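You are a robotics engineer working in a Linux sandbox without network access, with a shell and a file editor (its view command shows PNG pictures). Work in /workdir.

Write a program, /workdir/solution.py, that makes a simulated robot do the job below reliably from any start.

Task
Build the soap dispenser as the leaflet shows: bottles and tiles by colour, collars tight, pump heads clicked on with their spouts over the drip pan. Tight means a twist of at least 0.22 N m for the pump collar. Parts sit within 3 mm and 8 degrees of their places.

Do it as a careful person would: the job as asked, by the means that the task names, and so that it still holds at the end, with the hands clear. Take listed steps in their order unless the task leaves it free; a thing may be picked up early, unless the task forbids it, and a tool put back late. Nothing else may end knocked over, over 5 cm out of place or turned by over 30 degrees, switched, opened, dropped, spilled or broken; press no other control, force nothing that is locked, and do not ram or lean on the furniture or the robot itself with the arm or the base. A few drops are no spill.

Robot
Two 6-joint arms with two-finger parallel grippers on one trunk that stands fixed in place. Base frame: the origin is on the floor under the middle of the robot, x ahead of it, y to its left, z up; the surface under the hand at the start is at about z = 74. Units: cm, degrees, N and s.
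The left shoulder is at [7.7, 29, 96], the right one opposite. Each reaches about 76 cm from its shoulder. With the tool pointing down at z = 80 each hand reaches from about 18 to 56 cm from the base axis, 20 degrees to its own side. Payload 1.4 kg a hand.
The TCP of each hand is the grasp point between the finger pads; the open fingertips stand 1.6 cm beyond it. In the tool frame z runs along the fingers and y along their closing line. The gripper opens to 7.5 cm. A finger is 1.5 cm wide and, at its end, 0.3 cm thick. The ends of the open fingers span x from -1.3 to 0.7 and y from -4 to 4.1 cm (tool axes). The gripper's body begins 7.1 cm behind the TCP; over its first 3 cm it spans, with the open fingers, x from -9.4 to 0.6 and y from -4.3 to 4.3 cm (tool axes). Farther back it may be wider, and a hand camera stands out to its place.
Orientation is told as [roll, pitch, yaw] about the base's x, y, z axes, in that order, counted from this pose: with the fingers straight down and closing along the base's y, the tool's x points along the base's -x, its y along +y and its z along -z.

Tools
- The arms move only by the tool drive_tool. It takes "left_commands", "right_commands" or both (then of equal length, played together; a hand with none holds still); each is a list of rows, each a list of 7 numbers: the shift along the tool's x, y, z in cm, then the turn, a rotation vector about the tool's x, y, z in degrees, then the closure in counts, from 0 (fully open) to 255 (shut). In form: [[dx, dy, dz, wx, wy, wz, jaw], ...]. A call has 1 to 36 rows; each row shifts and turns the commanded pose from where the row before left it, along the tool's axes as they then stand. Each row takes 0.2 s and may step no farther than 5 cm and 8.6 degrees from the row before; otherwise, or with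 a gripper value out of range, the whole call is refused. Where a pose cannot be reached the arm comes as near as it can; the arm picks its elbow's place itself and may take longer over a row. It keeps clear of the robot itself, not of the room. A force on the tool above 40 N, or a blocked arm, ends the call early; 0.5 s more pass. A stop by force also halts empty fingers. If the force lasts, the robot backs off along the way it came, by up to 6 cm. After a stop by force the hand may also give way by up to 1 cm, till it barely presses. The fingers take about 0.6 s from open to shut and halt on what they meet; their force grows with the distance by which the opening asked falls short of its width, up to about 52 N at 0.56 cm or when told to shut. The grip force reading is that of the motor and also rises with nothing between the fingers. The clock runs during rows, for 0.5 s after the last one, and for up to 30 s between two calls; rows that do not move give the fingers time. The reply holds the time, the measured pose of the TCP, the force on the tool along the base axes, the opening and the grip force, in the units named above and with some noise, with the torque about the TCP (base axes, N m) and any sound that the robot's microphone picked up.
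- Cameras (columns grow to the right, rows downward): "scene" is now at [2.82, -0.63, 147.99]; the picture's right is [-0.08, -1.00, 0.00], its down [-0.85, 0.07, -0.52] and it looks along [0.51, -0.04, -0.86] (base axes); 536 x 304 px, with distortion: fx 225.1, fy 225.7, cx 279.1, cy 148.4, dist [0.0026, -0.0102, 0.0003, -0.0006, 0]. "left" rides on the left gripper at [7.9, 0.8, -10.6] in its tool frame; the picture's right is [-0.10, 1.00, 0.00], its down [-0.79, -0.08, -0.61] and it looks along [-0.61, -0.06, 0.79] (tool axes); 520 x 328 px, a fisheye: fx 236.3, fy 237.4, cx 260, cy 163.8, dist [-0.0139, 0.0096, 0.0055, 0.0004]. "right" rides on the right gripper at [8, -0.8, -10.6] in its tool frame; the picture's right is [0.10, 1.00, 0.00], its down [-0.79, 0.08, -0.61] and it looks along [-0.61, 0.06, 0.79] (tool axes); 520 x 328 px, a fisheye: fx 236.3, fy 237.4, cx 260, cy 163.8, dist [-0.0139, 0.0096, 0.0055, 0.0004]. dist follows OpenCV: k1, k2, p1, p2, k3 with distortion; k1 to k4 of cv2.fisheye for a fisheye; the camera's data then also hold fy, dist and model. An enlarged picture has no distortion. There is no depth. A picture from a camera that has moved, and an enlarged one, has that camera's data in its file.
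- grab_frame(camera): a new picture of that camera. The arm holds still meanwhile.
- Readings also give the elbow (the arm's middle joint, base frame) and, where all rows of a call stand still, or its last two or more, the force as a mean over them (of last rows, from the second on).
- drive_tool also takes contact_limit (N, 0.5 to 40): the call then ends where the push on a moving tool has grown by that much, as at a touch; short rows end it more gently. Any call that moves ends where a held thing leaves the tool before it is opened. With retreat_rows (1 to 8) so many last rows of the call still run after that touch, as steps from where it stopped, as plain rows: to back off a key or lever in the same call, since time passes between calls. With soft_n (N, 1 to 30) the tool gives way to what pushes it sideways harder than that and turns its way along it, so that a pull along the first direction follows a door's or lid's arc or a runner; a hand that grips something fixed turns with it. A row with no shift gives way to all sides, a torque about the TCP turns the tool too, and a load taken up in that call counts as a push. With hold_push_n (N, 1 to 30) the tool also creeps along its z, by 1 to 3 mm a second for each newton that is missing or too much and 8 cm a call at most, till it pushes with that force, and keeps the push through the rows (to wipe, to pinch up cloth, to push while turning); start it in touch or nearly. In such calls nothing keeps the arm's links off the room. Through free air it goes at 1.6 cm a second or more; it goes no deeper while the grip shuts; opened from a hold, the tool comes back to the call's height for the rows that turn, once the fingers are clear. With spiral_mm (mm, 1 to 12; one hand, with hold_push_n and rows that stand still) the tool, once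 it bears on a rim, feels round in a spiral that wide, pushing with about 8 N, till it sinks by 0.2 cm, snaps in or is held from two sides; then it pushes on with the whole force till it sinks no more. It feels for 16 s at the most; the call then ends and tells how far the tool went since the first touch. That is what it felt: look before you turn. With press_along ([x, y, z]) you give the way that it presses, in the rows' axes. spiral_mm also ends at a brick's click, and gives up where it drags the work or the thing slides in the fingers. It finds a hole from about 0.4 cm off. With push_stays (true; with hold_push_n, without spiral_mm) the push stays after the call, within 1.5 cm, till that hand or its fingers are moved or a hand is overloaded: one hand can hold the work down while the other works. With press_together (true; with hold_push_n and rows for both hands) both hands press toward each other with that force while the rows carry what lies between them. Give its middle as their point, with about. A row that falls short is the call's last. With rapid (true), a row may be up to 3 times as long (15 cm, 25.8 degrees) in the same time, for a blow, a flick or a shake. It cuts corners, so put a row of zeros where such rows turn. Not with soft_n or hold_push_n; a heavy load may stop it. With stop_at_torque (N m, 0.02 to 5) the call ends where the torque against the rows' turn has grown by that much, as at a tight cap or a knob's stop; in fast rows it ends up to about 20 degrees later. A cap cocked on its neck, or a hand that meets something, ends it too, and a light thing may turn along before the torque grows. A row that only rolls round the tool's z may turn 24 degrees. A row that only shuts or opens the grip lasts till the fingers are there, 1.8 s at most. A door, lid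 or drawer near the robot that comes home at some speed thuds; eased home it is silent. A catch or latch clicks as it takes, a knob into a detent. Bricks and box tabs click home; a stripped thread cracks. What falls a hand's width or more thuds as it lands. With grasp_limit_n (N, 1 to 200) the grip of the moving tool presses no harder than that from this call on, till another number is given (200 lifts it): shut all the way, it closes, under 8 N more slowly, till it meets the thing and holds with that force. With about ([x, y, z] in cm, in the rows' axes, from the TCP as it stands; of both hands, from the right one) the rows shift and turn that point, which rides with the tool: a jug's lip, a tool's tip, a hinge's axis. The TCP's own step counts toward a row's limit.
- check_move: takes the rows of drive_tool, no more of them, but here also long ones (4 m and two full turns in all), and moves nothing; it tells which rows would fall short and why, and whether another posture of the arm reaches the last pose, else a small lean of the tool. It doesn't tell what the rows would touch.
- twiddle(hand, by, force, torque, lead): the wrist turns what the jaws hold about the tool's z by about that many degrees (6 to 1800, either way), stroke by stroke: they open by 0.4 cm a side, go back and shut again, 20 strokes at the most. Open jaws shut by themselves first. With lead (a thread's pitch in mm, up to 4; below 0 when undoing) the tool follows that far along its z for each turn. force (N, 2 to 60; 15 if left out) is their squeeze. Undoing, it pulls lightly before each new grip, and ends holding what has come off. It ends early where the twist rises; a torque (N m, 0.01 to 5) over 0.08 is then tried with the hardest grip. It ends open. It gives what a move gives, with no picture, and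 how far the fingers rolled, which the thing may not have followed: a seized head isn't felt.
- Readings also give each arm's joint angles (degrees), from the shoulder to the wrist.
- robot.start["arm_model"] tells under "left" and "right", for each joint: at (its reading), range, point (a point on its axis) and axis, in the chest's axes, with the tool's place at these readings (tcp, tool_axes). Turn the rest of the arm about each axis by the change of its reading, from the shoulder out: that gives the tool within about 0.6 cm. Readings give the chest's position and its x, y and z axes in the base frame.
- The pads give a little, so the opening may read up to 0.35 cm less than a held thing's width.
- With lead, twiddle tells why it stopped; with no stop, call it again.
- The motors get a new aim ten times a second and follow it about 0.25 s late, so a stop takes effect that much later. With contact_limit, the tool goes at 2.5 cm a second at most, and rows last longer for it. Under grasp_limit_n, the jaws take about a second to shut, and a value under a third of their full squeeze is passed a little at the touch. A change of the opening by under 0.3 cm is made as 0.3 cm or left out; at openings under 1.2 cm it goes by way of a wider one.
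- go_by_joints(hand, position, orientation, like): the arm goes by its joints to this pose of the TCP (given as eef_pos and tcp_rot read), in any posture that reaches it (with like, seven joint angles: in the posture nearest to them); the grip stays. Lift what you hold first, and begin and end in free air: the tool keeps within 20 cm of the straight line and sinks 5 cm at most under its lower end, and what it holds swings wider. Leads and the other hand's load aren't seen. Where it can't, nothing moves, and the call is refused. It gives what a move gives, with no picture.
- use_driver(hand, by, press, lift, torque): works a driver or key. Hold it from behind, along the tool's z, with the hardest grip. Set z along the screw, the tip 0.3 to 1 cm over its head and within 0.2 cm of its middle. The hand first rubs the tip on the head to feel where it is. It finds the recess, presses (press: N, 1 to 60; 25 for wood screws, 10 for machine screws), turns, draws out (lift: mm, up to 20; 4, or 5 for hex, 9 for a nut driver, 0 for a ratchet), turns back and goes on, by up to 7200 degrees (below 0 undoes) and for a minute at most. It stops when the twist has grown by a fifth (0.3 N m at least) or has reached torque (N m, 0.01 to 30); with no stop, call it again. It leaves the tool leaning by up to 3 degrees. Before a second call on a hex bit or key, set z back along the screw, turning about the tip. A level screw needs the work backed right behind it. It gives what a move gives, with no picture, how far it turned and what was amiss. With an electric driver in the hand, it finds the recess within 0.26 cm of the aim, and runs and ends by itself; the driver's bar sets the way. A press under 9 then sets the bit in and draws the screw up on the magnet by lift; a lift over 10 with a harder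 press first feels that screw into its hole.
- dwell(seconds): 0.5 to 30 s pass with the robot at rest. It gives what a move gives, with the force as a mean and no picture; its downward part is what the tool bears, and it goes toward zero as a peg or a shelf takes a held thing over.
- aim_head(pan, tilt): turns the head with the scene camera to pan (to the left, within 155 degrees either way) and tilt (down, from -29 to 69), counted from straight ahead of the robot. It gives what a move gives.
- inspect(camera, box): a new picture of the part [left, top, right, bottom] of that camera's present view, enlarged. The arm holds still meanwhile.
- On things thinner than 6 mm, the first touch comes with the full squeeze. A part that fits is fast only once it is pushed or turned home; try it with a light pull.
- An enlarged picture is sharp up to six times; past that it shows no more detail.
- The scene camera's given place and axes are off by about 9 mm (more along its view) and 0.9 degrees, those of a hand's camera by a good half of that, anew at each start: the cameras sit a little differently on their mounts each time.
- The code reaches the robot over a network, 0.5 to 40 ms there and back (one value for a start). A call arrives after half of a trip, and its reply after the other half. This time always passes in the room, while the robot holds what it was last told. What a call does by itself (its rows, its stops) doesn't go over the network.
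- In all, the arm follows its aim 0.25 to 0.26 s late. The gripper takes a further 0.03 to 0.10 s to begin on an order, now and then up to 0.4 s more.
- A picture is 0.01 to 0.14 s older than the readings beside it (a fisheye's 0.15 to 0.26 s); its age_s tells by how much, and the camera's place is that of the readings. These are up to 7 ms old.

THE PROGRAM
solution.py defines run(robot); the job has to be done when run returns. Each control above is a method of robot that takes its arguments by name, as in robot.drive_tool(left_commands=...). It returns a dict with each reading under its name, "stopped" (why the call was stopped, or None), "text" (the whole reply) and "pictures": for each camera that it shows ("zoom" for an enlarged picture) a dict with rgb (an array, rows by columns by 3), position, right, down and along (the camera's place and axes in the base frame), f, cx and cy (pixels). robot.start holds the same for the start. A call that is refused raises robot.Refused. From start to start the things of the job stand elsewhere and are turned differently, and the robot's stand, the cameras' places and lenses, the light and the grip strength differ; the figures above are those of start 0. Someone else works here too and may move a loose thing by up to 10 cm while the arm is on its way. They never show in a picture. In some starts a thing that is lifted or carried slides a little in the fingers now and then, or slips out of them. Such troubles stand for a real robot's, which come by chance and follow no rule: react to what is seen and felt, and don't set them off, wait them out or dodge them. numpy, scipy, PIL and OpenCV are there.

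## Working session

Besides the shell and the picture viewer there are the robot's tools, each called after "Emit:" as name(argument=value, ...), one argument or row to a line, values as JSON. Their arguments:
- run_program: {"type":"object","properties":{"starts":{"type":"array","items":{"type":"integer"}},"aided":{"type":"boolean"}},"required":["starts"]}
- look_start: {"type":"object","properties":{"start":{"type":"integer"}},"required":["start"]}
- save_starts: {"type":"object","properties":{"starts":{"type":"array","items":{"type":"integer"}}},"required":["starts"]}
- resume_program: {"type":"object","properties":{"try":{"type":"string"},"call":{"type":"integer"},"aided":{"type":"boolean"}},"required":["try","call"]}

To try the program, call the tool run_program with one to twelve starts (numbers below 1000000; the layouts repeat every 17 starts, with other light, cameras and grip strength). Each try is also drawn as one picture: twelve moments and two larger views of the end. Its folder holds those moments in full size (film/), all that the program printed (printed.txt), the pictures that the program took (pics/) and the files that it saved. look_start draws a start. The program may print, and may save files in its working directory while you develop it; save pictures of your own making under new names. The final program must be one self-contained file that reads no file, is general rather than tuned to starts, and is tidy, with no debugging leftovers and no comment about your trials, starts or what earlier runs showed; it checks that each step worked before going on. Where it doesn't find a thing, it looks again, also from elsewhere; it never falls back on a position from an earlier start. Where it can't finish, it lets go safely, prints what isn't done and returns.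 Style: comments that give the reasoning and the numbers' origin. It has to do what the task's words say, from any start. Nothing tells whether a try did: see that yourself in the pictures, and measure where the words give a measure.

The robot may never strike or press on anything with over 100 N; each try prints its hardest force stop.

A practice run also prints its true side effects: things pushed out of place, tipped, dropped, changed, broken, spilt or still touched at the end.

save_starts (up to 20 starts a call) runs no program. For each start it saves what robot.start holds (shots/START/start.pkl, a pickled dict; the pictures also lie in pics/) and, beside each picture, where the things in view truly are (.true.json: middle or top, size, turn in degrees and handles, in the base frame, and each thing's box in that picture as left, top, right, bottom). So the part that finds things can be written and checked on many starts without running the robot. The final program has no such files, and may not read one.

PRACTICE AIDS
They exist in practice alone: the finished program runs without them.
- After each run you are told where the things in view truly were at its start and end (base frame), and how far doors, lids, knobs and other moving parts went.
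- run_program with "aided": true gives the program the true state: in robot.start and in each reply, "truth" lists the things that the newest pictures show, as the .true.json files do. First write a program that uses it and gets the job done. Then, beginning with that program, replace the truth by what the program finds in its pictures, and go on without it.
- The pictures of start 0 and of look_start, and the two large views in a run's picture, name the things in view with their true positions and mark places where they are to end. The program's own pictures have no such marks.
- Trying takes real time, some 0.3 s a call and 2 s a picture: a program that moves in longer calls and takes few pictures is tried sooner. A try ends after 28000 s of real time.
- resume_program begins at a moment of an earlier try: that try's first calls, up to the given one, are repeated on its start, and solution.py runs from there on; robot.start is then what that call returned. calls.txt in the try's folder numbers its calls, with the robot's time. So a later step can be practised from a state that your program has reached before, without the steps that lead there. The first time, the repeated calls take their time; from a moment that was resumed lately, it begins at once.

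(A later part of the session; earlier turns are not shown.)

Emit:
run_program(
  starts=[0,1,2,3,4,5,6,7,8],
  aided=true,
)

```text
start 0: the program ran to its end; ended at 11 s after 14 calls; force stops 0; side effects: none; picture: runs/015_start0/film.png
truly, at the start (base frame, cm): green refill bottle middle [65.4, 21.3, 79.3], turned -139.0 degrees; green name tile middle [42.5, 12.4, 76.4], turned -90.0 degrees; pump insert middle [55.5, -25.5, 82.1], turned -90.0 degrees; pink refill bottle middle [57.0, 15.5, 80.2], turned 159.0 degrees; pink name tile middle [42.5, 28.0, 76.4], turned -90.0 degrees; pump insert middle [55.5, -31.0, 82.1], turned -90.0 degrees; orange refill bottle middle [58.1, 29.2, 80.2], turned -87.0 degrees; orange name tile middle [42.5, 20.2, 76.4], turned -90.0 degrees; pump insert middle [55.5, -36.5, 82.1], turned -90.0 degrees; black yoke middle [38.0, -5.0, 76.2], turned -90.0 degrees; steel drip pan middle [38.3, 25.4, 75.6], turned 85.0 degrees; pump collar middle [52.1, -19.9, 75.9], turned -164.0 degrees; pump head middle [30.3, -21.2, 75.8], turned -78.0 degrees; pump collar middle [47.7, -29.3, 75.9], turned 66.0 degrees; pump head middle [33.4, -30.4, 75.8], turned -62.0 degrees; pump collar middle [43.6, -42.9, 75.9], turned -175.0 degrees
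truly, at the end (base frame, cm): green refill bottle middle [65.4, 21.3, 79.3], turned -139.0 degrees; green name tile middle [42.5, 12.4, 76.4], turned -90.0 degrees; pump insert middle [55.5, -25.5, 82.1], turned -90.0 degrees; pink refill bottle middle [57.0, 15.5, 80.2], turned 159.0 degrees; pink name tile middle [42.5, 28.0, 76.4], turned -90.0 degrees; pump insert middle [55.5, -31.0, 82.1], turned -90.0 degrees; orange refill bottle middle [58.1, 29.2, 80.2], turned -87.0 degrees; orange name tile middle [42.5, 20.2, 76.4], turned -90.0 degrees; pump insert middle [55.5, -36.5, 82.1], turned -90.0 degrees; black yoke middle [38.0, -5.0, 76.2], turned -90.0 degrees; steel drip pan middle [38.3, 25.4, 75.6], turned 85.0 degrees; pump collar middle [52.1, -19.9, 75.9], turned -164.0 degrees; pump head middle [30.3, -21.2, 75.8], turned -78.0 degrees; pump collar middle [47.7, -29.3, 75.9], turned 66.0 degrees; pump head middle [33.4, -30.4, 75.8], turned -62.0 degrees; pump collar middle [43.6, -42.9, 75.9], turned -175.0 degrees

start 1: the program ran to its end; ended at 11 s after 14 calls; force stops 0; side effects: none; picture: runs/015_start1/film.png
truly, at the start (base frame, cm): green refill bottle middle [54.0, 20.2, 80.2], turned -90.0 degrees; green name tile middle [42.5, 12.4, 76.4], turned -90.0 degrees; pump insert middle [55.5, -25.5, 82.1], turned -90.0 degrees; pink refill bottle middle [54.0, 12.4, 80.2], turned -90.0 degrees; pink name tile middle [42.5, 28.0, 76.4], turned -90.0 degrees; pump insert middle [55.5, -31.0, 82.1], turned -90.0 degrees; orange refill bottle middle [68.6, 22.6, 76.3], turned 90.0 degrees; orange name tile middle [42.5, 20.2, 76.4], turned -90.0 degrees; pump insert middle [55.5, -36.5, 82.1], turned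 -90.0 degrees; black yoke middle [38.0, -5.0, 76.2], turned -90.0 degrees; steel drip pan middle [34.0, 20.0, 75.6], turned -90.0 degrees; pump collar middle [50.7, -21.1, 75.9], turned -148.0 degrees; pump head middle [34.1, -23.4, 75.8], turned -113.0 degrees; pump collar middle [50.5, -37.3, 75.9], turned -4.0 degrees; pump head middle [40.0, -36.2, 75.8], turned 139.0 degrees; pump collar middle [50.0, -43.3, 75.9], turned 50.0 degrees
truly, at the end (base frame, cm): green refill bottle middle [54.0, 20.2, 80.2], turned -90.0 degrees; green name tile middle [42.5, 12.4, 76.4], turned -90.0 degrees; pump insert middle [55.5, -25.5, 82.1], turned -90.0 degrees; pink refill bottle middle [54.0, 12.4, 80.2], turned -90.0 degrees; pink name tile middle [42.5, 28.0, 76.4], turned -90.0 degrees; pump insert middle [55.5, -31.0, 82.1], turned -90.0 degrees; orange refill bottle middle [68.6, 22.6, 76.3], turned 90.0 degrees; orange name tile middle [42.5, 20.2, 76.4], turned -90.0 degrees; pump insert middle [55.5, -36.5, 82.1], turned -90.0 degrees; black yoke middle [38.0, -5.0, 76.2], turned -90.0 degrees; steel drip pan middle [34.0, 20.0, 75.6], turned -90.0 degrees; pump collar middle [50.7, -21.1, 75.9], turned -148.0 degrees; pump head middle [34.1, -23.4, 75.8], turned -113.0 degrees; pump collar middle [50.5, -37.3, 75.9], turned -4.0 degrees; pump head middle [40.0, -36.2, 75.8], turned 139.0 degrees; pump collar middle [50.0, -43.3, 75.9], turned 50.0 degrees

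start 2: the program ran to its end; ended at 11 s after 14 calls; force stops 0; side effects: none; picture: runs/015_start2/film.png
truly, at the start (base frame, cm): green refill bottle middle [52.0, 28.8, 80.2], turned -80.0 degrees; green name tile middle [37.5, 17.4, 76.4], turned -90.0 degrees; pump insert middle [50.5, -20.5, 82.1], turned -90.0 degrees; pink refill bottle middle [50.1, 16.1, 80.2], turned -141.0 degrees; pink name tile middle [37.5, 33.0, 76.4], turned -90.0 degrees; pump insert middle [50.5, -26.0, 82.1], turned -90.0 degrees; orange refill bottle middle [51.5, 36.3, 80.2], turned 43.0 degrees; orange name tile middle [37.5, 25.2, 76.4], turned -90.0 degrees; pump insert middle [50.5, -31.5, 82.1], turned -90.0 degrees; black yoke middle [33.0, 0.0, 76.2], turned -90.0 degrees; steel drip pan middle [26.6, 19.3, 75.6], turned 98.0 degrees; pump collar middle [45.3, -20.3, 75.9], turned -92.0 degrees; pump head middle [25.8, -12.3, 75.8], turned -84.0 degrees; pump collar middle [38.8, -29.0, 75.9], turned -101.0 degrees; pump head middle [31.5, -24.2, 75.8], turned -105.0 degrees; pump collar middle [37.4, -36.9, 75.9], turned 75.0 degrees
truly, at the end (base frame, cm): green refill bottle middle [52.0, 28.8, 80.2], turned -80.0 degrees; green name tile middle [37.5, 17.4, 76.4], turned -90.0 degrees; pump insert middle [50.5, -20.5, 82.1], turned -90.0 degrees; pink refill bottle middle [50.1, 16.1, 80.2], turned -141.0 degrees; pink name tile middle [37.5, 33.0, 76.4], turned -90.0 degrees; pump insert middle [50.5, -26.0, 82.1], turned -90.0 degrees; orange refill bottle middle [51.5, 36.3, 80.2], turned 43.0 degrees; orange name tile middle [37.5, 25.2, 76.4], turned -90.0 degrees; pump insert middle [50.5, -31.5, 82.1], turned -90.0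 degrees; black yoke middle [33.0, 0.0, 76.2], turned -90.0 degrees; steel drip pan middle [26.6, 19.3, 75.6], turned 98.0 degrees; pump collar middle [45.3, -20.3, 75.9], turned -92.0 degrees; pump head middle [25.8, -12.3, 75.8], turned -84.0 degrees; pump collar middle [38.8, -29.0, 75.9], turned -101.0 degrees; pump head middle [31.5, -24.2, 75.8], turned -105.0 degrees; pump collar middle [37.4, -36.9, 75.9], turned 75.0 degrees

start 3: the program ran to its end; ended at 9 s after 14 calls; force stops 0; side effects: none; picture: runs/015_start3/film.png
truly, at the start (base frame, cm): green refill bottle middle [59.0, 25.2, 80.2], turned -90.0 degrees; green name tile middle [47.5, 17.4, 76.4], turned -90.0 degrees; pump insert middle [60.5, -20.5, 82.1], turned -90.0 degrees; pink refill bottle middle [55.6, 18.2, 80.2], turned -16.0 degrees; pink name tile middle [47.5, 33.0, 76.4], turned -90.0 degrees; pump insert middle [60.5, -26.0, 82.1], turned -90.0 degrees; orange refill bottle middle [69.9, 30.4, 79.3], turned 47.0 degrees; orange name tile middle [47.5, 25.2, 76.4], turned -90.0 degrees; pump insert middle [60.5, -31.5, 82.1], turned -90.0 degrees; black yoke middle [43.0, 0.0, 76.2], turned -90.0 degrees; steel drip pan middle [39.0, 25.0, 75.6], turned -90.0 degrees; pump collar middle [51.0, -19.0, 75.9], turned -90.0 degrees; pump head middle [43.4, -15.5, 75.8], turned -95.0 degrees; pump collar middle [48.0, -29.0, 75.9], turned 73.0 degrees; pump head middle [35.1, -27.3, 75.8], turned 60.0 degrees; pump collar middle [52.7, -38.1, 75.9], turned 168.0 degrees
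truly, at the end (base frame, cm): green refill bottle middle [59.0, 25.2, 80.2], turned -90.0 degrees; green name tile middle [47.5, 17.4, 76.4], turned -90.0 degrees; pump insert middle [60.5, -20.5, 82.1], turned -90.0 degrees; pink refill bottle middle [55.6, 18.2, 80.2], turned -16.0 degrees; pink name tile middle [47.5, 33.0, 76.4], turned -90.0 degrees; pump insert middle [60.5, -26.0, 82.1], turned -90.0 degrees; orange refill bottle middle [69.9, 30.4, 79.3], turned 47.0 degrees; orange name tile middle [47.5, 25.2, 76.4], turned -90.0 degrees; pump insert middle [60.5, -31.5, 82.1], turned -90.0 degrees; black yoke middle [43.0, 0.0, 76.2], turned -90.0 degrees; steel drip pan middle [39.0, 25.0, 75.6], turned -90.0 degrees; pump collar middle [51.0, -19.0, 75.9], turned -90.0 degrees; pump head middle [43.4, -15.5, 75.8], turned -95.0 degrees; pump collar middle [48.0, -29.0, 75.9], turned 73.0 degrees; pump head middle [35.1, -27.3, 75.8], turned 60.0 degrees; pump collar middle [52.7, -38.1, 75.9], turned 168.0 degrees

start 4: the program ran to its end; ended at 10 s after 14 calls; force stops 0; side effects: none; picture: runs/015_start4/film.png
truly, at the start (base frame, cm): green refill bottle middle [60.2, 23.7, 80.2], turned -121.0 degrees; green name tile middle [42.5, 12.4, 76.4], turned -90.0 degrees; pump insert middle [55.5, -25.5, 82.1], turned -90.0 degrees; pink refill bottle middle [56.1, 13.0, 80.2], turned 116.0 degrees; pink name tile middle [42.5, 28.0, 76.4], turned -90.0 degrees; pump insert middle [55.5, -31.0, 82.1], turned -90.0 degrees; orange refill bottle middle [56.7, 31.0, 80.2], turned -4.0 degrees; orange name tile middle [42.5, 20.2, 76.4], turned -90.0 degrees; pump insert middle [55.5, -36.5, 82.1], turned -90.0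 degrees; black yoke middle [38.0, -5.0, 76.2], turned -90.0 degrees; steel drip pan middle [34.0, 20.0, 75.6], turned -90.0 degrees; pump collar middle [48.6, -23.8, 75.9], turned -113.0 degrees; pump head middle [31.5, -20.0, 75.8], turned -135.0 degrees; pump collar middle [42.7, -30.0, 75.9], turned -13.0 degrees; pump head middle [32.1, -32.4, 75.8], turned -14.0 degrees; pump collar middle [42.6, -41.3, 75.9], turned 150.0 degrees
truly, at the end (base frame, cm): green refill bottle middle [60.2, 23.7, 80.2], turned -121.0 degrees; green name tile middle [42.5, 12.4, 76.4], turned -90.0 degrees; pump insert middle [55.5, -25.5, 82.1], turned -90.0 degrees; pink refill bottle middle [56.1, 13.0, 80.2], turned 116.0 degrees; pink name tile middle [42.5, 28.0, 76.4], turned -90.0 degrees; pump insert middle [55.5, -31.0, 82.1], turned -90.0 degrees; orange refill bottle middle [56.7, 31.0, 80.2], turned -4.0 degrees; orange name tile middle [42.5, 20.2, 76.4], turned -90.0 degrees; pump insert middle [55.5, -36.5, 82.1], turned -90.0 degrees; black yoke middle [38.0, -5.0, 76.2], turned -90.0 degrees; steel drip pan middle [34.0, 20.0, 75.6], turned -90.0 degrees; pump collar middle [48.6, -23.8, 75.9], turned -113.0 degrees; pump head middle [31.5, -20.0, 75.8], turned -135.0 degrees; pump collar middle [42.7, -30.0, 75.9], turned -13.0 degrees; pump head middle [32.1, -32.4, 75.8], turned -14.0 degrees; pump collar middle [42.6, -41.3, 75.9], turned 150.0 degrees

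start 5: the program ran to its end; ended at 11 s after 14 calls; force stops 0; side effects: none; picture: runs/015_start5/film.png
truly, at the start (base frame, cm): green refill bottle middle [59.3, 26.0, 80.2], turned -69.0 degrees; green name tile middle [42.5, 17.4, 76.4], turned -90.0 degrees; pump insert middle [55.5, -20.5, 82.1], turned -90.0 degrees; pink refill bottle middle [51.7, 17.5, 80.2], turned -20.0 degrees; pink name tile middle [42.5, 33.0, 76.4], turned -90.0 degrees; pump insert middle [55.5, -26.0, 82.1], turned -90.0 degrees; orange refill bottle middle [53.3, 36.1, 80.2], turned 101.0 degrees; orange name tile middle [42.5, 25.2, 76.4], turned -90.0 degrees; pump insert middle [55.5, -31.5, 82.1], turned -90.0 degrees; black yoke middle [38.0, 0.0, 76.2], turned -90.0 degrees; steel drip pan middle [35.4, 22.6, 75.6], turned -114.0 degrees; pump collar middle [49.5, -15.5, 75.9], turned -81.0 degrees; pump head middle [35.2, -19.9, 75.8], turned 171.0 degrees; pump collar middle [47.1, -25.6, 75.9], turned -135.0 degrees; pump head middle [35.9, -26.0, 75.8], turned -90.0 degrees; pump collar middle [46.0, -33.0, 75.9], turned -90.0 degrees
truly, at the end (base frame, cm): green refill bottle middle [59.3, 26.0, 80.2], turned -69.0 degrees; green name tile middle [42.5, 17.4, 76.4], turned -90.0 degrees; pump insert middle [55.5, -20.5, 82.1], turned -90.0 degrees; pink refill bottle middle [51.7, 17.5, 80.2], turned -20.0 degrees; pink name tile middle [42.5, 33.0, 76.4], turned -90.0 degrees; pump insert middle [55.5, -26.0, 82.1], turned -90.0 degrees; orange refill bottle middle [53.3, 36.1, 80.2], turned 101.0 degrees; orange name tile middle [42.5, 25.2, 76.4], turned -90.0 degrees; pump insert middle [55.5, -31.5, 82.1], turned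 -90.0 degrees; black yoke middle [38.0, 0.0, 76.2], turned -90.0 degrees; steel drip pan middle [35.4, 22.6, 75.6], turned -114.0 degrees; pump collar middle [49.5, -15.5, 75.9], turned -81.0 degrees; pump head middle [35.2, -19.9, 75.8], turned 171.0 degrees; pump collar middle [47.1, -25.6, 75.9], turned -135.0 degrees; pump head middle [35.9, -26.0, 75.8], turned -90.0 degrees; pump collar middle [46.0, -33.0, 75.9], turned -90.0 degrees

start 6: the program ran to its end; ended at 13 s after 14 calls; force stops 0; side effects: none; picture: runs/015_start6/film.png
truly, at the start (base frame, cm): green refill bottle middle [59.6, 25.9, 80.2], turned -124.0 degrees; green name tile middle [42.5, 17.4, 76.4], turned -90.0 degrees; pump insert middle [55.5, -20.5, 82.1], turned -90.0 degrees; pink refill bottle middle [59.5, 16.2, 80.2], turned 23.0 degrees; pink name tile middle [42.5, 33.0, 76.4], turned -90.0 degrees; pump insert middle [55.5, -26.0, 82.1], turned -90.0 degrees; orange refill bottle middle [48.8, 32.0, 80.2], turned -35.0 degrees; orange name tile middle [42.5, 25.2, 76.4], turned -90.0 degrees; pump insert middle [55.5, -31.5, 82.1], turned -90.0 degrees; black yoke middle [38.0, 0.0, 76.2], turned -90.0 degrees; steel drip pan middle [34.0, 25.0, 75.6], turned -90.0 degrees; pump collar middle [43.8, -21.7, 75.9], turned 101.0 degrees; pump head middle [34.0, -20.8, 75.8], turned -99.0 degrees; pump collar middle [46.6, -27.4, 75.9], turned -100.0 degrees; pump head middle [28.3, -26.9, 75.8], turned -70.0 degrees; pump collar middle [41.1, -33.5, 75.9], turned -42.0 degrees
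truly, at the end (base frame, cm): green refill bottle middle [59.6, 25.9, 80.2], turned -124.0 degrees; green name tile middle [42.5, 17.4, 76.4], turned -90.0 degrees; pump insert middle [55.5, -20.5, 82.1], turned -90.0 degrees; pink refill bottle middle [59.5, 16.2, 80.2], turned 23.0 degrees; pink name tile middle [42.5, 33.0, 76.4], turned -90.0 degrees; pump insert middle [55.5, -26.0, 82.1], turned -90.0 degrees; orange refill bottle middle [48.8, 32.0, 80.2], turned -35.0 degrees; orange name tile middle [42.5, 25.2, 76.4], turned -90.0 degrees; pump insert middle [55.5, -31.5, 82.1], turned -90.0 degrees; black yoke middle [38.0, 0.0, 76.2], turned -90.0 degrees; steel drip pan middle [34.0, 25.0, 75.6], turned -90.0 degrees; pump collar middle [43.8, -21.7, 75.9], turned 101.0 degrees; pump head middle [34.0, -20.8, 75.8], turned -99.0 degrees; pump collar middle [46.6, -27.4, 75.9], turned -100.0 degrees; pump head middle [28.3, -26.9, 75.8], turned -70.0 degrees; pump collar middle [41.1, -33.5, 75.9], turned -42.0 degrees

start 7: the program ran to its end; ended at 9 s after 14 calls; force stops 0; side effects: none; picture: runs/015_start7/film.png
truly, at the start (base frame, cm): green refill bottle middle [59.0, 20.2, 80.2], turned -90.0 degrees; green name tile middle [47.5, 12.4, 76.4], turned -90.0 degrees; pump insert middle [60.5, -25.5, 82.1], turned -90.0 degrees; pink refill bottle middle [59.0, 12.4, 80.2], turned -90.0 degrees; pink name tile middle [47.5, 28.0, 76.4], turned -90.0 degrees; pump insert middle [60.5, -31.0, 82.1], turned -90.0 degrees; orange refill bottle middle [55.1, 32.5, 80.2], turned 66.0 degrees; orange name tile middle [47.5, 20.2, 76.4], turned -90.0 degrees; pump insert middle [60.5, -36.5, 82.1], turned -90.0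 degrees; black yoke middle [43.0, -5.0, 76.2], turned -90.0 degrees; steel drip pan middle [44.1, 19.1, 75.6], turned 90.0 degrees; pump collar middle [51.0, -24.0, 75.9], turned -90.0 degrees; pump head middle [40.9, -24.0, 75.8], turned -90.0 degrees; pump collar middle [51.0, -31.0, 75.9], turned -90.0 degrees; pump head middle [37.6, -30.3, 75.8], turned 157.0 degrees; pump collar middle [54.3, -43.5, 75.9], turned 171.0 degrees
truly, at the end (base frame, cm): green refill bottle middle [59.0, 20.2, 80.2], turned -90.0 degrees; green name tile middle [47.5, 12.4, 76.4], turned -90.0 degrees; pump insert middle [60.5, -25.5, 82.1], turned -90.0 degrees; pink refill bottle middle [59.0, 12.4, 80.2], turned -90.0 degrees; pink name tile middle [47.5, 28.0, 76.4], turned -90.0 degrees; pump insert middle [60.5, -31.0, 82.1], turned -90.0 degrees; orange refill bottle middle [55.1, 32.5, 80.2], turned 66.0 degrees; orange name tile middle [47.5, 20.2, 76.4], turned -90.0 degrees; pump insert middle [60.5, -36.5, 82.1], turned -90.0 degrees; black yoke middle [43.0, -5.0, 76.2], turned -90.0 degrees; steel drip pan middle [44.1, 19.1, 75.6], turned 90.0 degrees; pump collar middle [51.0, -24.0, 75.9], turned -90.0 degrees; pump head middle [40.9, -24.0, 75.8], turned -90.0 degrees; pump collar middle [51.0, -31.0, 75.9], turned -90.0 degrees; pump head middle [37.6, -30.3, 75.8], turned 157.0 degrees; pump collar middle [54.3, -43.5, 75.9], turned 171.0 degrees

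start 8: the program ran to its end; ended at 11 s after 14 calls; force stops 0; side effects: none; picture: runs/015_start8/film.png
truly, at the start (base frame, cm): green refill bottle middle [49.4, 20.4, 80.2], turned -103.0 degrees; green name tile middle [42.5, 7.4, 76.4], turned -90.0 degrees; pump insert middle [55.5, -30.5, 82.1], turned -90.0 degrees; pink refill bottle middle [50.5, 8.5, 80.2], turned 116.0 degrees; pink name tile middle [42.5, 23.0, 76.4], turned -90.0 degrees; pump insert middle [55.5, -36.0, 82.1], turned -90.0 degrees; orange refill bottle middle [64.0, 26.3, 79.7], turned 129.0 degrees; orange name tile middle [42.5, 15.2, 76.4], turned -90.0 degrees; pump insert middle [55.5, -41.5, 82.1], turned -90.0 degrees; black yoke middle [38.0, -10.0, 76.2], turned -90.0 degrees; steel drip pan middle [33.3, 19.7, 75.6], turned 66.0 degrees; pump collar middle [46.3, -26.8, 75.9], turned 125.0 degrees; pump head middle [30.3, -26.7, 75.8], turned -9.0 degrees; pump collar middle [44.9, -34.9, 75.9], turned 77.0 degrees; pump head middle [35.9, -36.0, 75.8], turned -90.0 degrees; pump collar middle [39.6, -48.1, 75.9], turned -98.0 degrees
truly, at the end (base frame, cm): green refill bottle middle [49.4, 20.4, 80.2], turned -103.0 degrees; green name tile middle [42.5, 7.4, 76.4], turned -90.0 degrees; pump insert middle [55.5, -30.5, 82.1], turned -90.0 degrees; pink refill bottle middle [50.5, 8.5, 80.2], turned 116.0 degrees; pink name tile middle [42.5, 23.0, 76.4], turned -90.0 degrees; pump insert middle [55.5, -36.0, 82.1], turned -90.0 degrees; orange refill bottle middle [64.0, 26.3, 79.7], turned 129.0 degrees; orange name tile middle [42.5, 15.2, 76.4], turned -90.0 degrees; pump insert middle [55.5, -41.5, 82.1], turned -90.0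 degrees; black yoke middle [38.0, -10.0, 76.2], turned -90.0 degrees; steel drip pan middle [33.3, 19.7, 75.6], turned 66.0 degrees; pump collar middle [46.3, -26.8, 75.9], turned 125.0 degrees; pump head middle [30.3, -26.7, 75.8], turned -9.0 degrees; pump collar middle [44.9, -34.9, 75.9], turned 77.0 degrees; pump head middle [35.9, -36.0, 75.8], turned -90.0 degrees; pump collar middle [39.6, -48.1, 75.9], turned -98.0 degrees
```

Emit:
run_program(
  starts=[10,11,12,13,14],
  aided=true,
)

```text
start 10: the program ran to its end; ended at 13 s after 14 calls; force stops 0; side effects: none; picture: runs/016_start10/film.png
truly, at the start (base frame, cm): green refill bottle middle [48.9, 16.4, 80.2], turned -94.0 degrees; green name tile middle [32.5, 7.4, 76.4], turned -90.0 degrees; pump insert middle [45.5, -30.5, 82.1], turned -90.0 degrees; pink refill bottle middle [38.3, 8.3, 80.2], turned -66.0 degrees; pink name tile middle [32.5, 23.0, 76.4], turned -90.0 degrees; pump insert middle [45.5, -36.0, 82.1], turned -90.0 degrees; orange refill bottle middle [42.3, 24.5, 80.2], turned 86.0 degrees; orange name tile middle [32.5, 15.2, 76.4], turned -90.0 degrees; pump insert middle [45.5, -41.5, 82.1], turned -90.0 degrees; black yoke middle [28.0, -10.0, 76.2], turned -90.0 degrees; steel drip pan middle [23.1, 20.0, 75.6], turned -85.0 degrees; pump collar middle [36.0, -29.0, 75.9], turned -90.0 degrees; pump head middle [30.7, -27.2, 75.8], turned -171.0 degrees; pump collar middle [36.4, -34.3, 75.9], turned -19.0 degrees; pump head middle [21.5, -39.3, 75.8], turned -88.0 degrees; pump collar middle [34.6, -41.7, 75.9], turned -155.0 degrees
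truly, at the end (base frame, cm): green refill bottle middle [48.9, 16.4, 80.2], turned -94.0 degrees; green name tile middle [32.5, 7.4, 76.4], turned -90.0 degrees; pump insert middle [45.5, -30.5, 82.1], turned -90.0 degrees; pink refill bottle middle [38.3, 8.3, 80.2], turned -66.0 degrees; pink name tile middle [32.5, 23.0, 76.4], turned -90.0 degrees; pump insert middle [45.5, -36.0, 82.1], turned -90.0 degrees; orange refill bottle middle [42.3, 24.5, 80.2], turned 86.0 degrees; orange name tile middle [32.5, 15.2, 76.4], turned -90.0 degrees; pump insert middle [45.5, -41.5, 82.1], turned -90.0 degrees; black yoke middle [28.0, -10.0, 76.2], turned -90.0 degrees; steel drip pan middle [23.1, 20.0, 75.6], turned -85.0 degrees; pump collar middle [36.0, -29.0, 75.9], turned -90.0 degrees; pump head middle [30.7, -27.2, 75.8], turned -171.0 degrees; pump collar middle [36.4, -34.3, 75.9], turned -19.0 degrees; pump head middle [21.5, -39.3, 75.8], turned -88.0 degrees; pump collar middle [34.6, -41.7, 75.9], turned -155.0 degrees

start 11: the program ran to its end; ended at 13 s after 14 calls; force stops 0; side effects: none; picture: runs/016_start11/film.png
truly, at the start (base frame, cm): green refill bottle middle [43.3, 18.1, 80.2], turned 11.0 degrees; green name tile middle [32.5, 7.4, 76.4], turned -90.0 degrees; pump insert middle [45.5, -30.5, 82.1], turned -90.0 degrees; pink refill bottle middle [44.0, 7.4, 80.2], turned -90.0 degrees; pink name tile middle [32.5, 23.0, 76.4], turned -90.0 degrees; pump insert middle [45.5, -36.0, 82.1], turned -90.0 degrees; orange refill bottle middle [39.4, 28.8, 80.2], turned 155.0 degrees; orange name tile middle [32.5, 15.2, 76.4], turned -90.0 degrees; pump insert middle [45.5, -41.5, 82.1], turned -90.0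 degrees; black yoke middle [28.0, -10.0, 76.2], turned -90.0 degrees; steel drip pan middle [22.6, 16.5, 75.6], turned -134.0 degrees; pump collar middle [36.0, -29.0, 75.9], turned -90.0 degrees; pump head middle [23.4, -30.5, 75.8], turned 76.0 degrees; pump collar middle [37.5, -34.7, 75.9], turned -2.0 degrees; pump head middle [18.6, -40.8, 75.8], turned -92.0 degrees; pump collar middle [36.3, -47.2, 75.9], turned -27.0 degrees
truly, at the end (base frame, cm): green refill bottle middle [43.3, 18.1, 80.2], turned 11.0 degrees; green name tile middle [32.5, 7.4, 76.4], turned -90.0 degrees; pump insert middle [45.5, -30.5, 82.1], turned -90.0 degrees; pink refill bottle middle [44.0, 7.4, 80.2], turned -90.0 degrees; pink name tile middle [32.5, 23.0, 76.4], turned -90.0 degrees; pump insert middle [45.5, -36.0, 82.1], turned -90.0 degrees; orange refill bottle middle [39.4, 28.8, 80.2], turned 155.0 degrees; orange name tile middle [32.5, 15.2, 76.4], turned -90.0 degrees; pump insert middle [45.5, -41.5, 82.1], turned -90.0 degrees; black yoke middle [28.0, -10.0, 76.2], turned -90.0 degrees; steel drip pan middle [22.6, 16.5, 75.6], turned -134.0 degrees; pump collar middle [36.0, -29.0, 75.9], turned -90.0 degrees; pump head middle [23.4, -30.5, 75.8], turned 76.0 degrees; pump collar middle [37.5, -34.7, 75.9], turned -2.0 degrees; pump head middle [18.6, -40.8, 75.8], turned -92.0 degrees; pump collar middle [36.3, -47.2, 75.9], turned -27.0 degrees

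start 12: the program ran to its end; ended at 13 s after 14 calls; force stops 0; side effects: none; picture: runs/016_start12/film.png
truly, at the start (base frame, cm): green refill bottle middle [44.0, 15.2, 80.2], turned -90.0 degrees; green name tile middle [32.5, 7.4, 76.4], turned -90.0 degrees; pump insert middle [45.5, -30.5, 82.1], turned -90.0 degrees; pink refill bottle middle [39.0, 8.3, 80.2], turned -5.0 degrees; pink name tile middle [32.5, 23.0, 76.4], turned -90.0 degrees; pump insert middle [45.5, -36.0, 82.1], turned -90.0 degrees; orange refill bottle middle [56.5, 15.0, 76.3], turned 74.0 degrees; orange name tile middle [32.5, 15.2, 76.4], turned -90.0 degrees; pump insert middle [45.5, -41.5, 82.1], turned -90.0 degrees; black yoke middle [28.0, -10.0, 76.2], turned -90.0 degrees; steel drip pan middle [24.0, 15.0, 75.6], turned -90.0 degrees; pump collar middle [35.8, -27.8, 75.9], turned -102.0 degrees; pump head middle [25.9, -29.0, 75.8], turned -90.0 degrees; pump collar middle [33.5, -37.9, 75.9], turned 57.0 degrees; pump head middle [27.1, -37.4, 75.8], turned 169.0 degrees; pump collar middle [29.5, -44.3, 75.9], turned -114.0 degrees
truly, at the end (base frame, cm): green refill bottle middle [44.0, 15.2, 80.2], turned -90.0 degrees; green name tile middle [32.5, 7.4, 76.4], turned -90.0 degrees; pump insert middle [45.5, -30.5, 82.1], turned -90.0 degrees; pink refill bottle middle [39.0, 8.3, 80.2], turned -5.0 degrees; pink name tile middle [32.5, 23.0, 76.4], turned -90.0 degrees; pump insert middle [45.5, -36.0, 82.1], turned -90.0 degrees; orange refill bottle middle [56.5, 15.0, 76.3], turned 74.0 degrees; orange name tile middle [32.5, 15.2, 76.4], turned -90.0 degrees; pump insert middle [45.5, -41.5, 82.1], turned -90.0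 degrees; black yoke middle [28.0, -10.0, 76.2], turned -90.0 degrees; steel drip pan middle [24.0, 15.0, 75.6], turned -90.0 degrees; pump collar middle [35.8, -27.8, 75.9], turned -102.0 degrees; pump head middle [25.9, -29.0, 75.8], turned -90.0 degrees; pump collar middle [33.5, -37.9, 75.9], turned 57.0 degrees; pump head middle [27.1, -37.4, 75.8], turned 169.0 degrees; pump collar middle [29.5, -44.3, 75.9], turned -114.0 degrees

start 13: the program ran to its end; ended at 10 s after 14 calls; force stops 0; side effects: none; picture: runs/016_start13/film.png
truly, at the start (base frame, cm): green refill bottle middle [68.9, 27.9, 79.7], turned 37.0 degrees; green name tile middle [47.5, 17.4, 76.4], turned -90.0 degrees; pump insert middle [60.5, -20.5, 82.1], turned -90.0 degrees; pink refill bottle middle [59.0, 17.4, 80.2], turned -90.0 degrees; pink name tile middle [47.5, 33.0, 76.4], turned -90.0 degrees; pump insert middle [60.5, -26.0, 82.1], turned -90.0 degrees; orange refill bottle middle [55.1, 32.4, 80.2], turned -18.0 degrees; orange name tile middle [47.5, 25.2, 76.4], turned -90.0 degrees; pump insert middle [60.5, -31.5, 82.1], turned -90.0 degrees; black yoke middle [43.0, 0.0, 76.2], turned -90.0 degrees; steel drip pan middle [39.0, 25.0, 75.6], turned -90.0 degrees; pump collar middle [48.4, -18.6, 75.9], turned 12.0 degrees; pump head middle [35.1, -13.2, 75.8], turned -77.0 degrees; pump collar middle [53.0, -24.4, 75.9], turned -124.0 degrees; pump head middle [34.2, -25.6, 75.8], turned 127.0 degrees; pump collar middle [54.3, -34.4, 75.9], turned 103.0 degrees
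truly, at the end (base frame, cm): green refill bottle middle [68.9, 27.9, 79.7], turned 37.0 degrees; green name tile middle [47.5, 17.4, 76.4], turned -90.0 degrees; pump insert middle [60.5, -20.5, 82.1], turned -90.0 degrees; pink refill bottle middle [59.0, 17.4, 80.2], turned -90.0 degrees; pink name tile middle [47.5, 33.0, 76.4], turned -90.0 degrees; pump insert middle [60.5, -26.0, 82.1], turned -90.0 degrees; orange refill bottle middle [55.1, 32.4, 80.2], turned -18.0 degrees; orange name tile middle [47.5, 25.2, 76.4], turned -90.0 degrees; pump insert middle [60.5, -31.5, 82.1], turned -90.0 degrees; black yoke middle [43.0, 0.0, 76.2], turned -90.0 degrees; steel drip pan middle [39.0, 25.0, 75.6], turned -90.0 degrees; pump collar middle [48.4, -18.6, 75.9], turned 12.0 degrees; pump head middle [35.1, -13.2, 75.8], turned -77.0 degrees; pump collar middle [53.0, -24.4, 75.9], turned -124.0 degrees; pump head middle [34.2, -25.6, 75.8], turned 127.0 degrees; pump collar middle [54.3, -34.4, 75.9], turned 103.0 degrees

start 14: the program ran to its end; ended at 11 s after 14 calls; force stops 0; side effects: none; picture: runs/016_start14/film.png
truly, at the start (base frame, cm): green refill bottle middle [66.8, 32.0, 76.3], turned -152.0 degrees; green name tile middle [42.5, 17.4, 76.4], turned -90.0 degrees; pump insert middle [55.5, -20.5, 82.1], turned -90.0 degrees; pink refill bottle middle [54.0, 17.4, 80.2], turned -90.0 degrees; pink name tile middle [42.5, 33.0, 76.4], turned -90.0 degrees; pump insert middle [55.5, -26.0, 82.1], turned -90.0 degrees; orange refill bottle middle [51.4, 36.1, 80.2], turned 165.0 degrees; orange name tile middle [42.5, 25.2, 76.4], turned -90.0 degrees; pump insert middle [55.5, -31.5, 82.1], turned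 -90.0 degrees; black yoke middle [38.0, 0.0, 76.2], turned -90.0 degrees; steel drip pan middle [34.5, 21.8, 75.6], turned 74.0 degrees; pump collar middle [43.1, -16.6, 75.9], turned 25.0 degrees; pump head middle [34.6, -19.3, 75.8], turned 80.0 degrees; pump collar middle [44.0, -27.5, 75.9], turned -120.0 degrees; pump head middle [28.1, -27.3, 75.8], turned -86.0 degrees; pump collar middle [49.0, -33.2, 75.9], turned -168.0 degrees
truly, at the end (base frame, cm): green refill bottle middle [66.8, 32.0, 76.3], turned -152.0 degrees; green name tile middle [42.5, 17.4, 76.4], turned -90.0 degrees; pump insert middle [55.5, -20.5, 82.1], turned -90.0 degrees; pink refill bottle middle [54.0, 17.4, 80.2], turned -90.0 degrees; pink name tile middle [42.5, 33.0, 76.4], turned -90.0 degrees; pump insert middle [55.5, -26.0, 82.1], turned -90.0 degrees; orange refill bottle middle [51.4, 36.1, 80.2], turned 165.0 degrees; orange name tile middle [42.5, 25.2, 76.4], turned -90.0 degrees; pump insert middle [55.5, -31.5, 82.1], turned -90.0 degrees; black yoke middle [38.0, 0.0, 76.2], turned -90.0 degrees; steel drip pan middle [34.5, 21.8, 75.6], turned 74.0 degrees; pump collar middle [43.1, -16.6, 75.9], turned 25.0 degrees; pump head middle [34.6, -19.3, 75.8], turned 80.0 degrees; pump collar middle [44.0, -27.5, 75.9], turned -120.0 degrees; pump head middle [28.1, -27.3, 75.8], turned -86.0 degrees; pump collar middle [49.0, -33.2, 75.9], turned -168.0 degrees
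```

```bash
cd /workdir && python3 - <<'E'
import pickle,numpy as np,cv2
d=pickle.load(open('runs/015_start1/data.pkl','rb'))
Z=[r['pictures']['zoom'] for r in d['head']]
for z in Z: print({k:v for k,v in z.items() if k in('f','fy','cx','cy','dist','model')}, z['rgb'].shape)
M=np.vstack([np.hstack([z['rgb'] for z in Z[:3]]),np.hstack([z['rgb'] for z in Z[3:]])])
H=np.hstack([h[3]['pictures'][h[0]]['rgb'] for h in d['hand']]+[cv2.resize(d['whole']['pictures']['scene']['rgb'],(568,328))])
cv2.imwrite('tmp/a.png',np.vstack([M,H])[...,::-1])
print(d['head'][0]['truth'][:2])
E
```

```text
{'f': 875.6, 'cx': 784.0, 'cy': 314.6} (306, 536, 3)
{'f': 881.6, 'cx': 270.3, 'cy': 314.7} (306, 536, 3)
{'f': 870.8, 'cx': -241.8, 'cy': 314.0} (306, 536, 3)
{'f': 876.7, 'cx': 784.4, 'cy': 23.4} (306, 536, 3)
{'f': 882.1, 'cx': 270.5, 'cy': 23.0} (306, 536, 3)
{'f': 872.2, 'cx': -242.2, 'cy': 23.7} (306, 536, 3)
[{'name': 'green refill bottle', 'centre': [54.0, 20.2, 80.2], 'size': [4.6, 4.6, 10.6], 'yaw': -90.0, 'tilt': 0, 'foot_top_z': [74.9, 85.5]}, {'name': 'green name tile', 'centre': [42.5, 12.4, 76.4], 'size': [4.4, 0.5, 3.0], 'yaw': -90.0, 'tilt': 0, 'foot_top_z': [74.9, 77.9]}]
```

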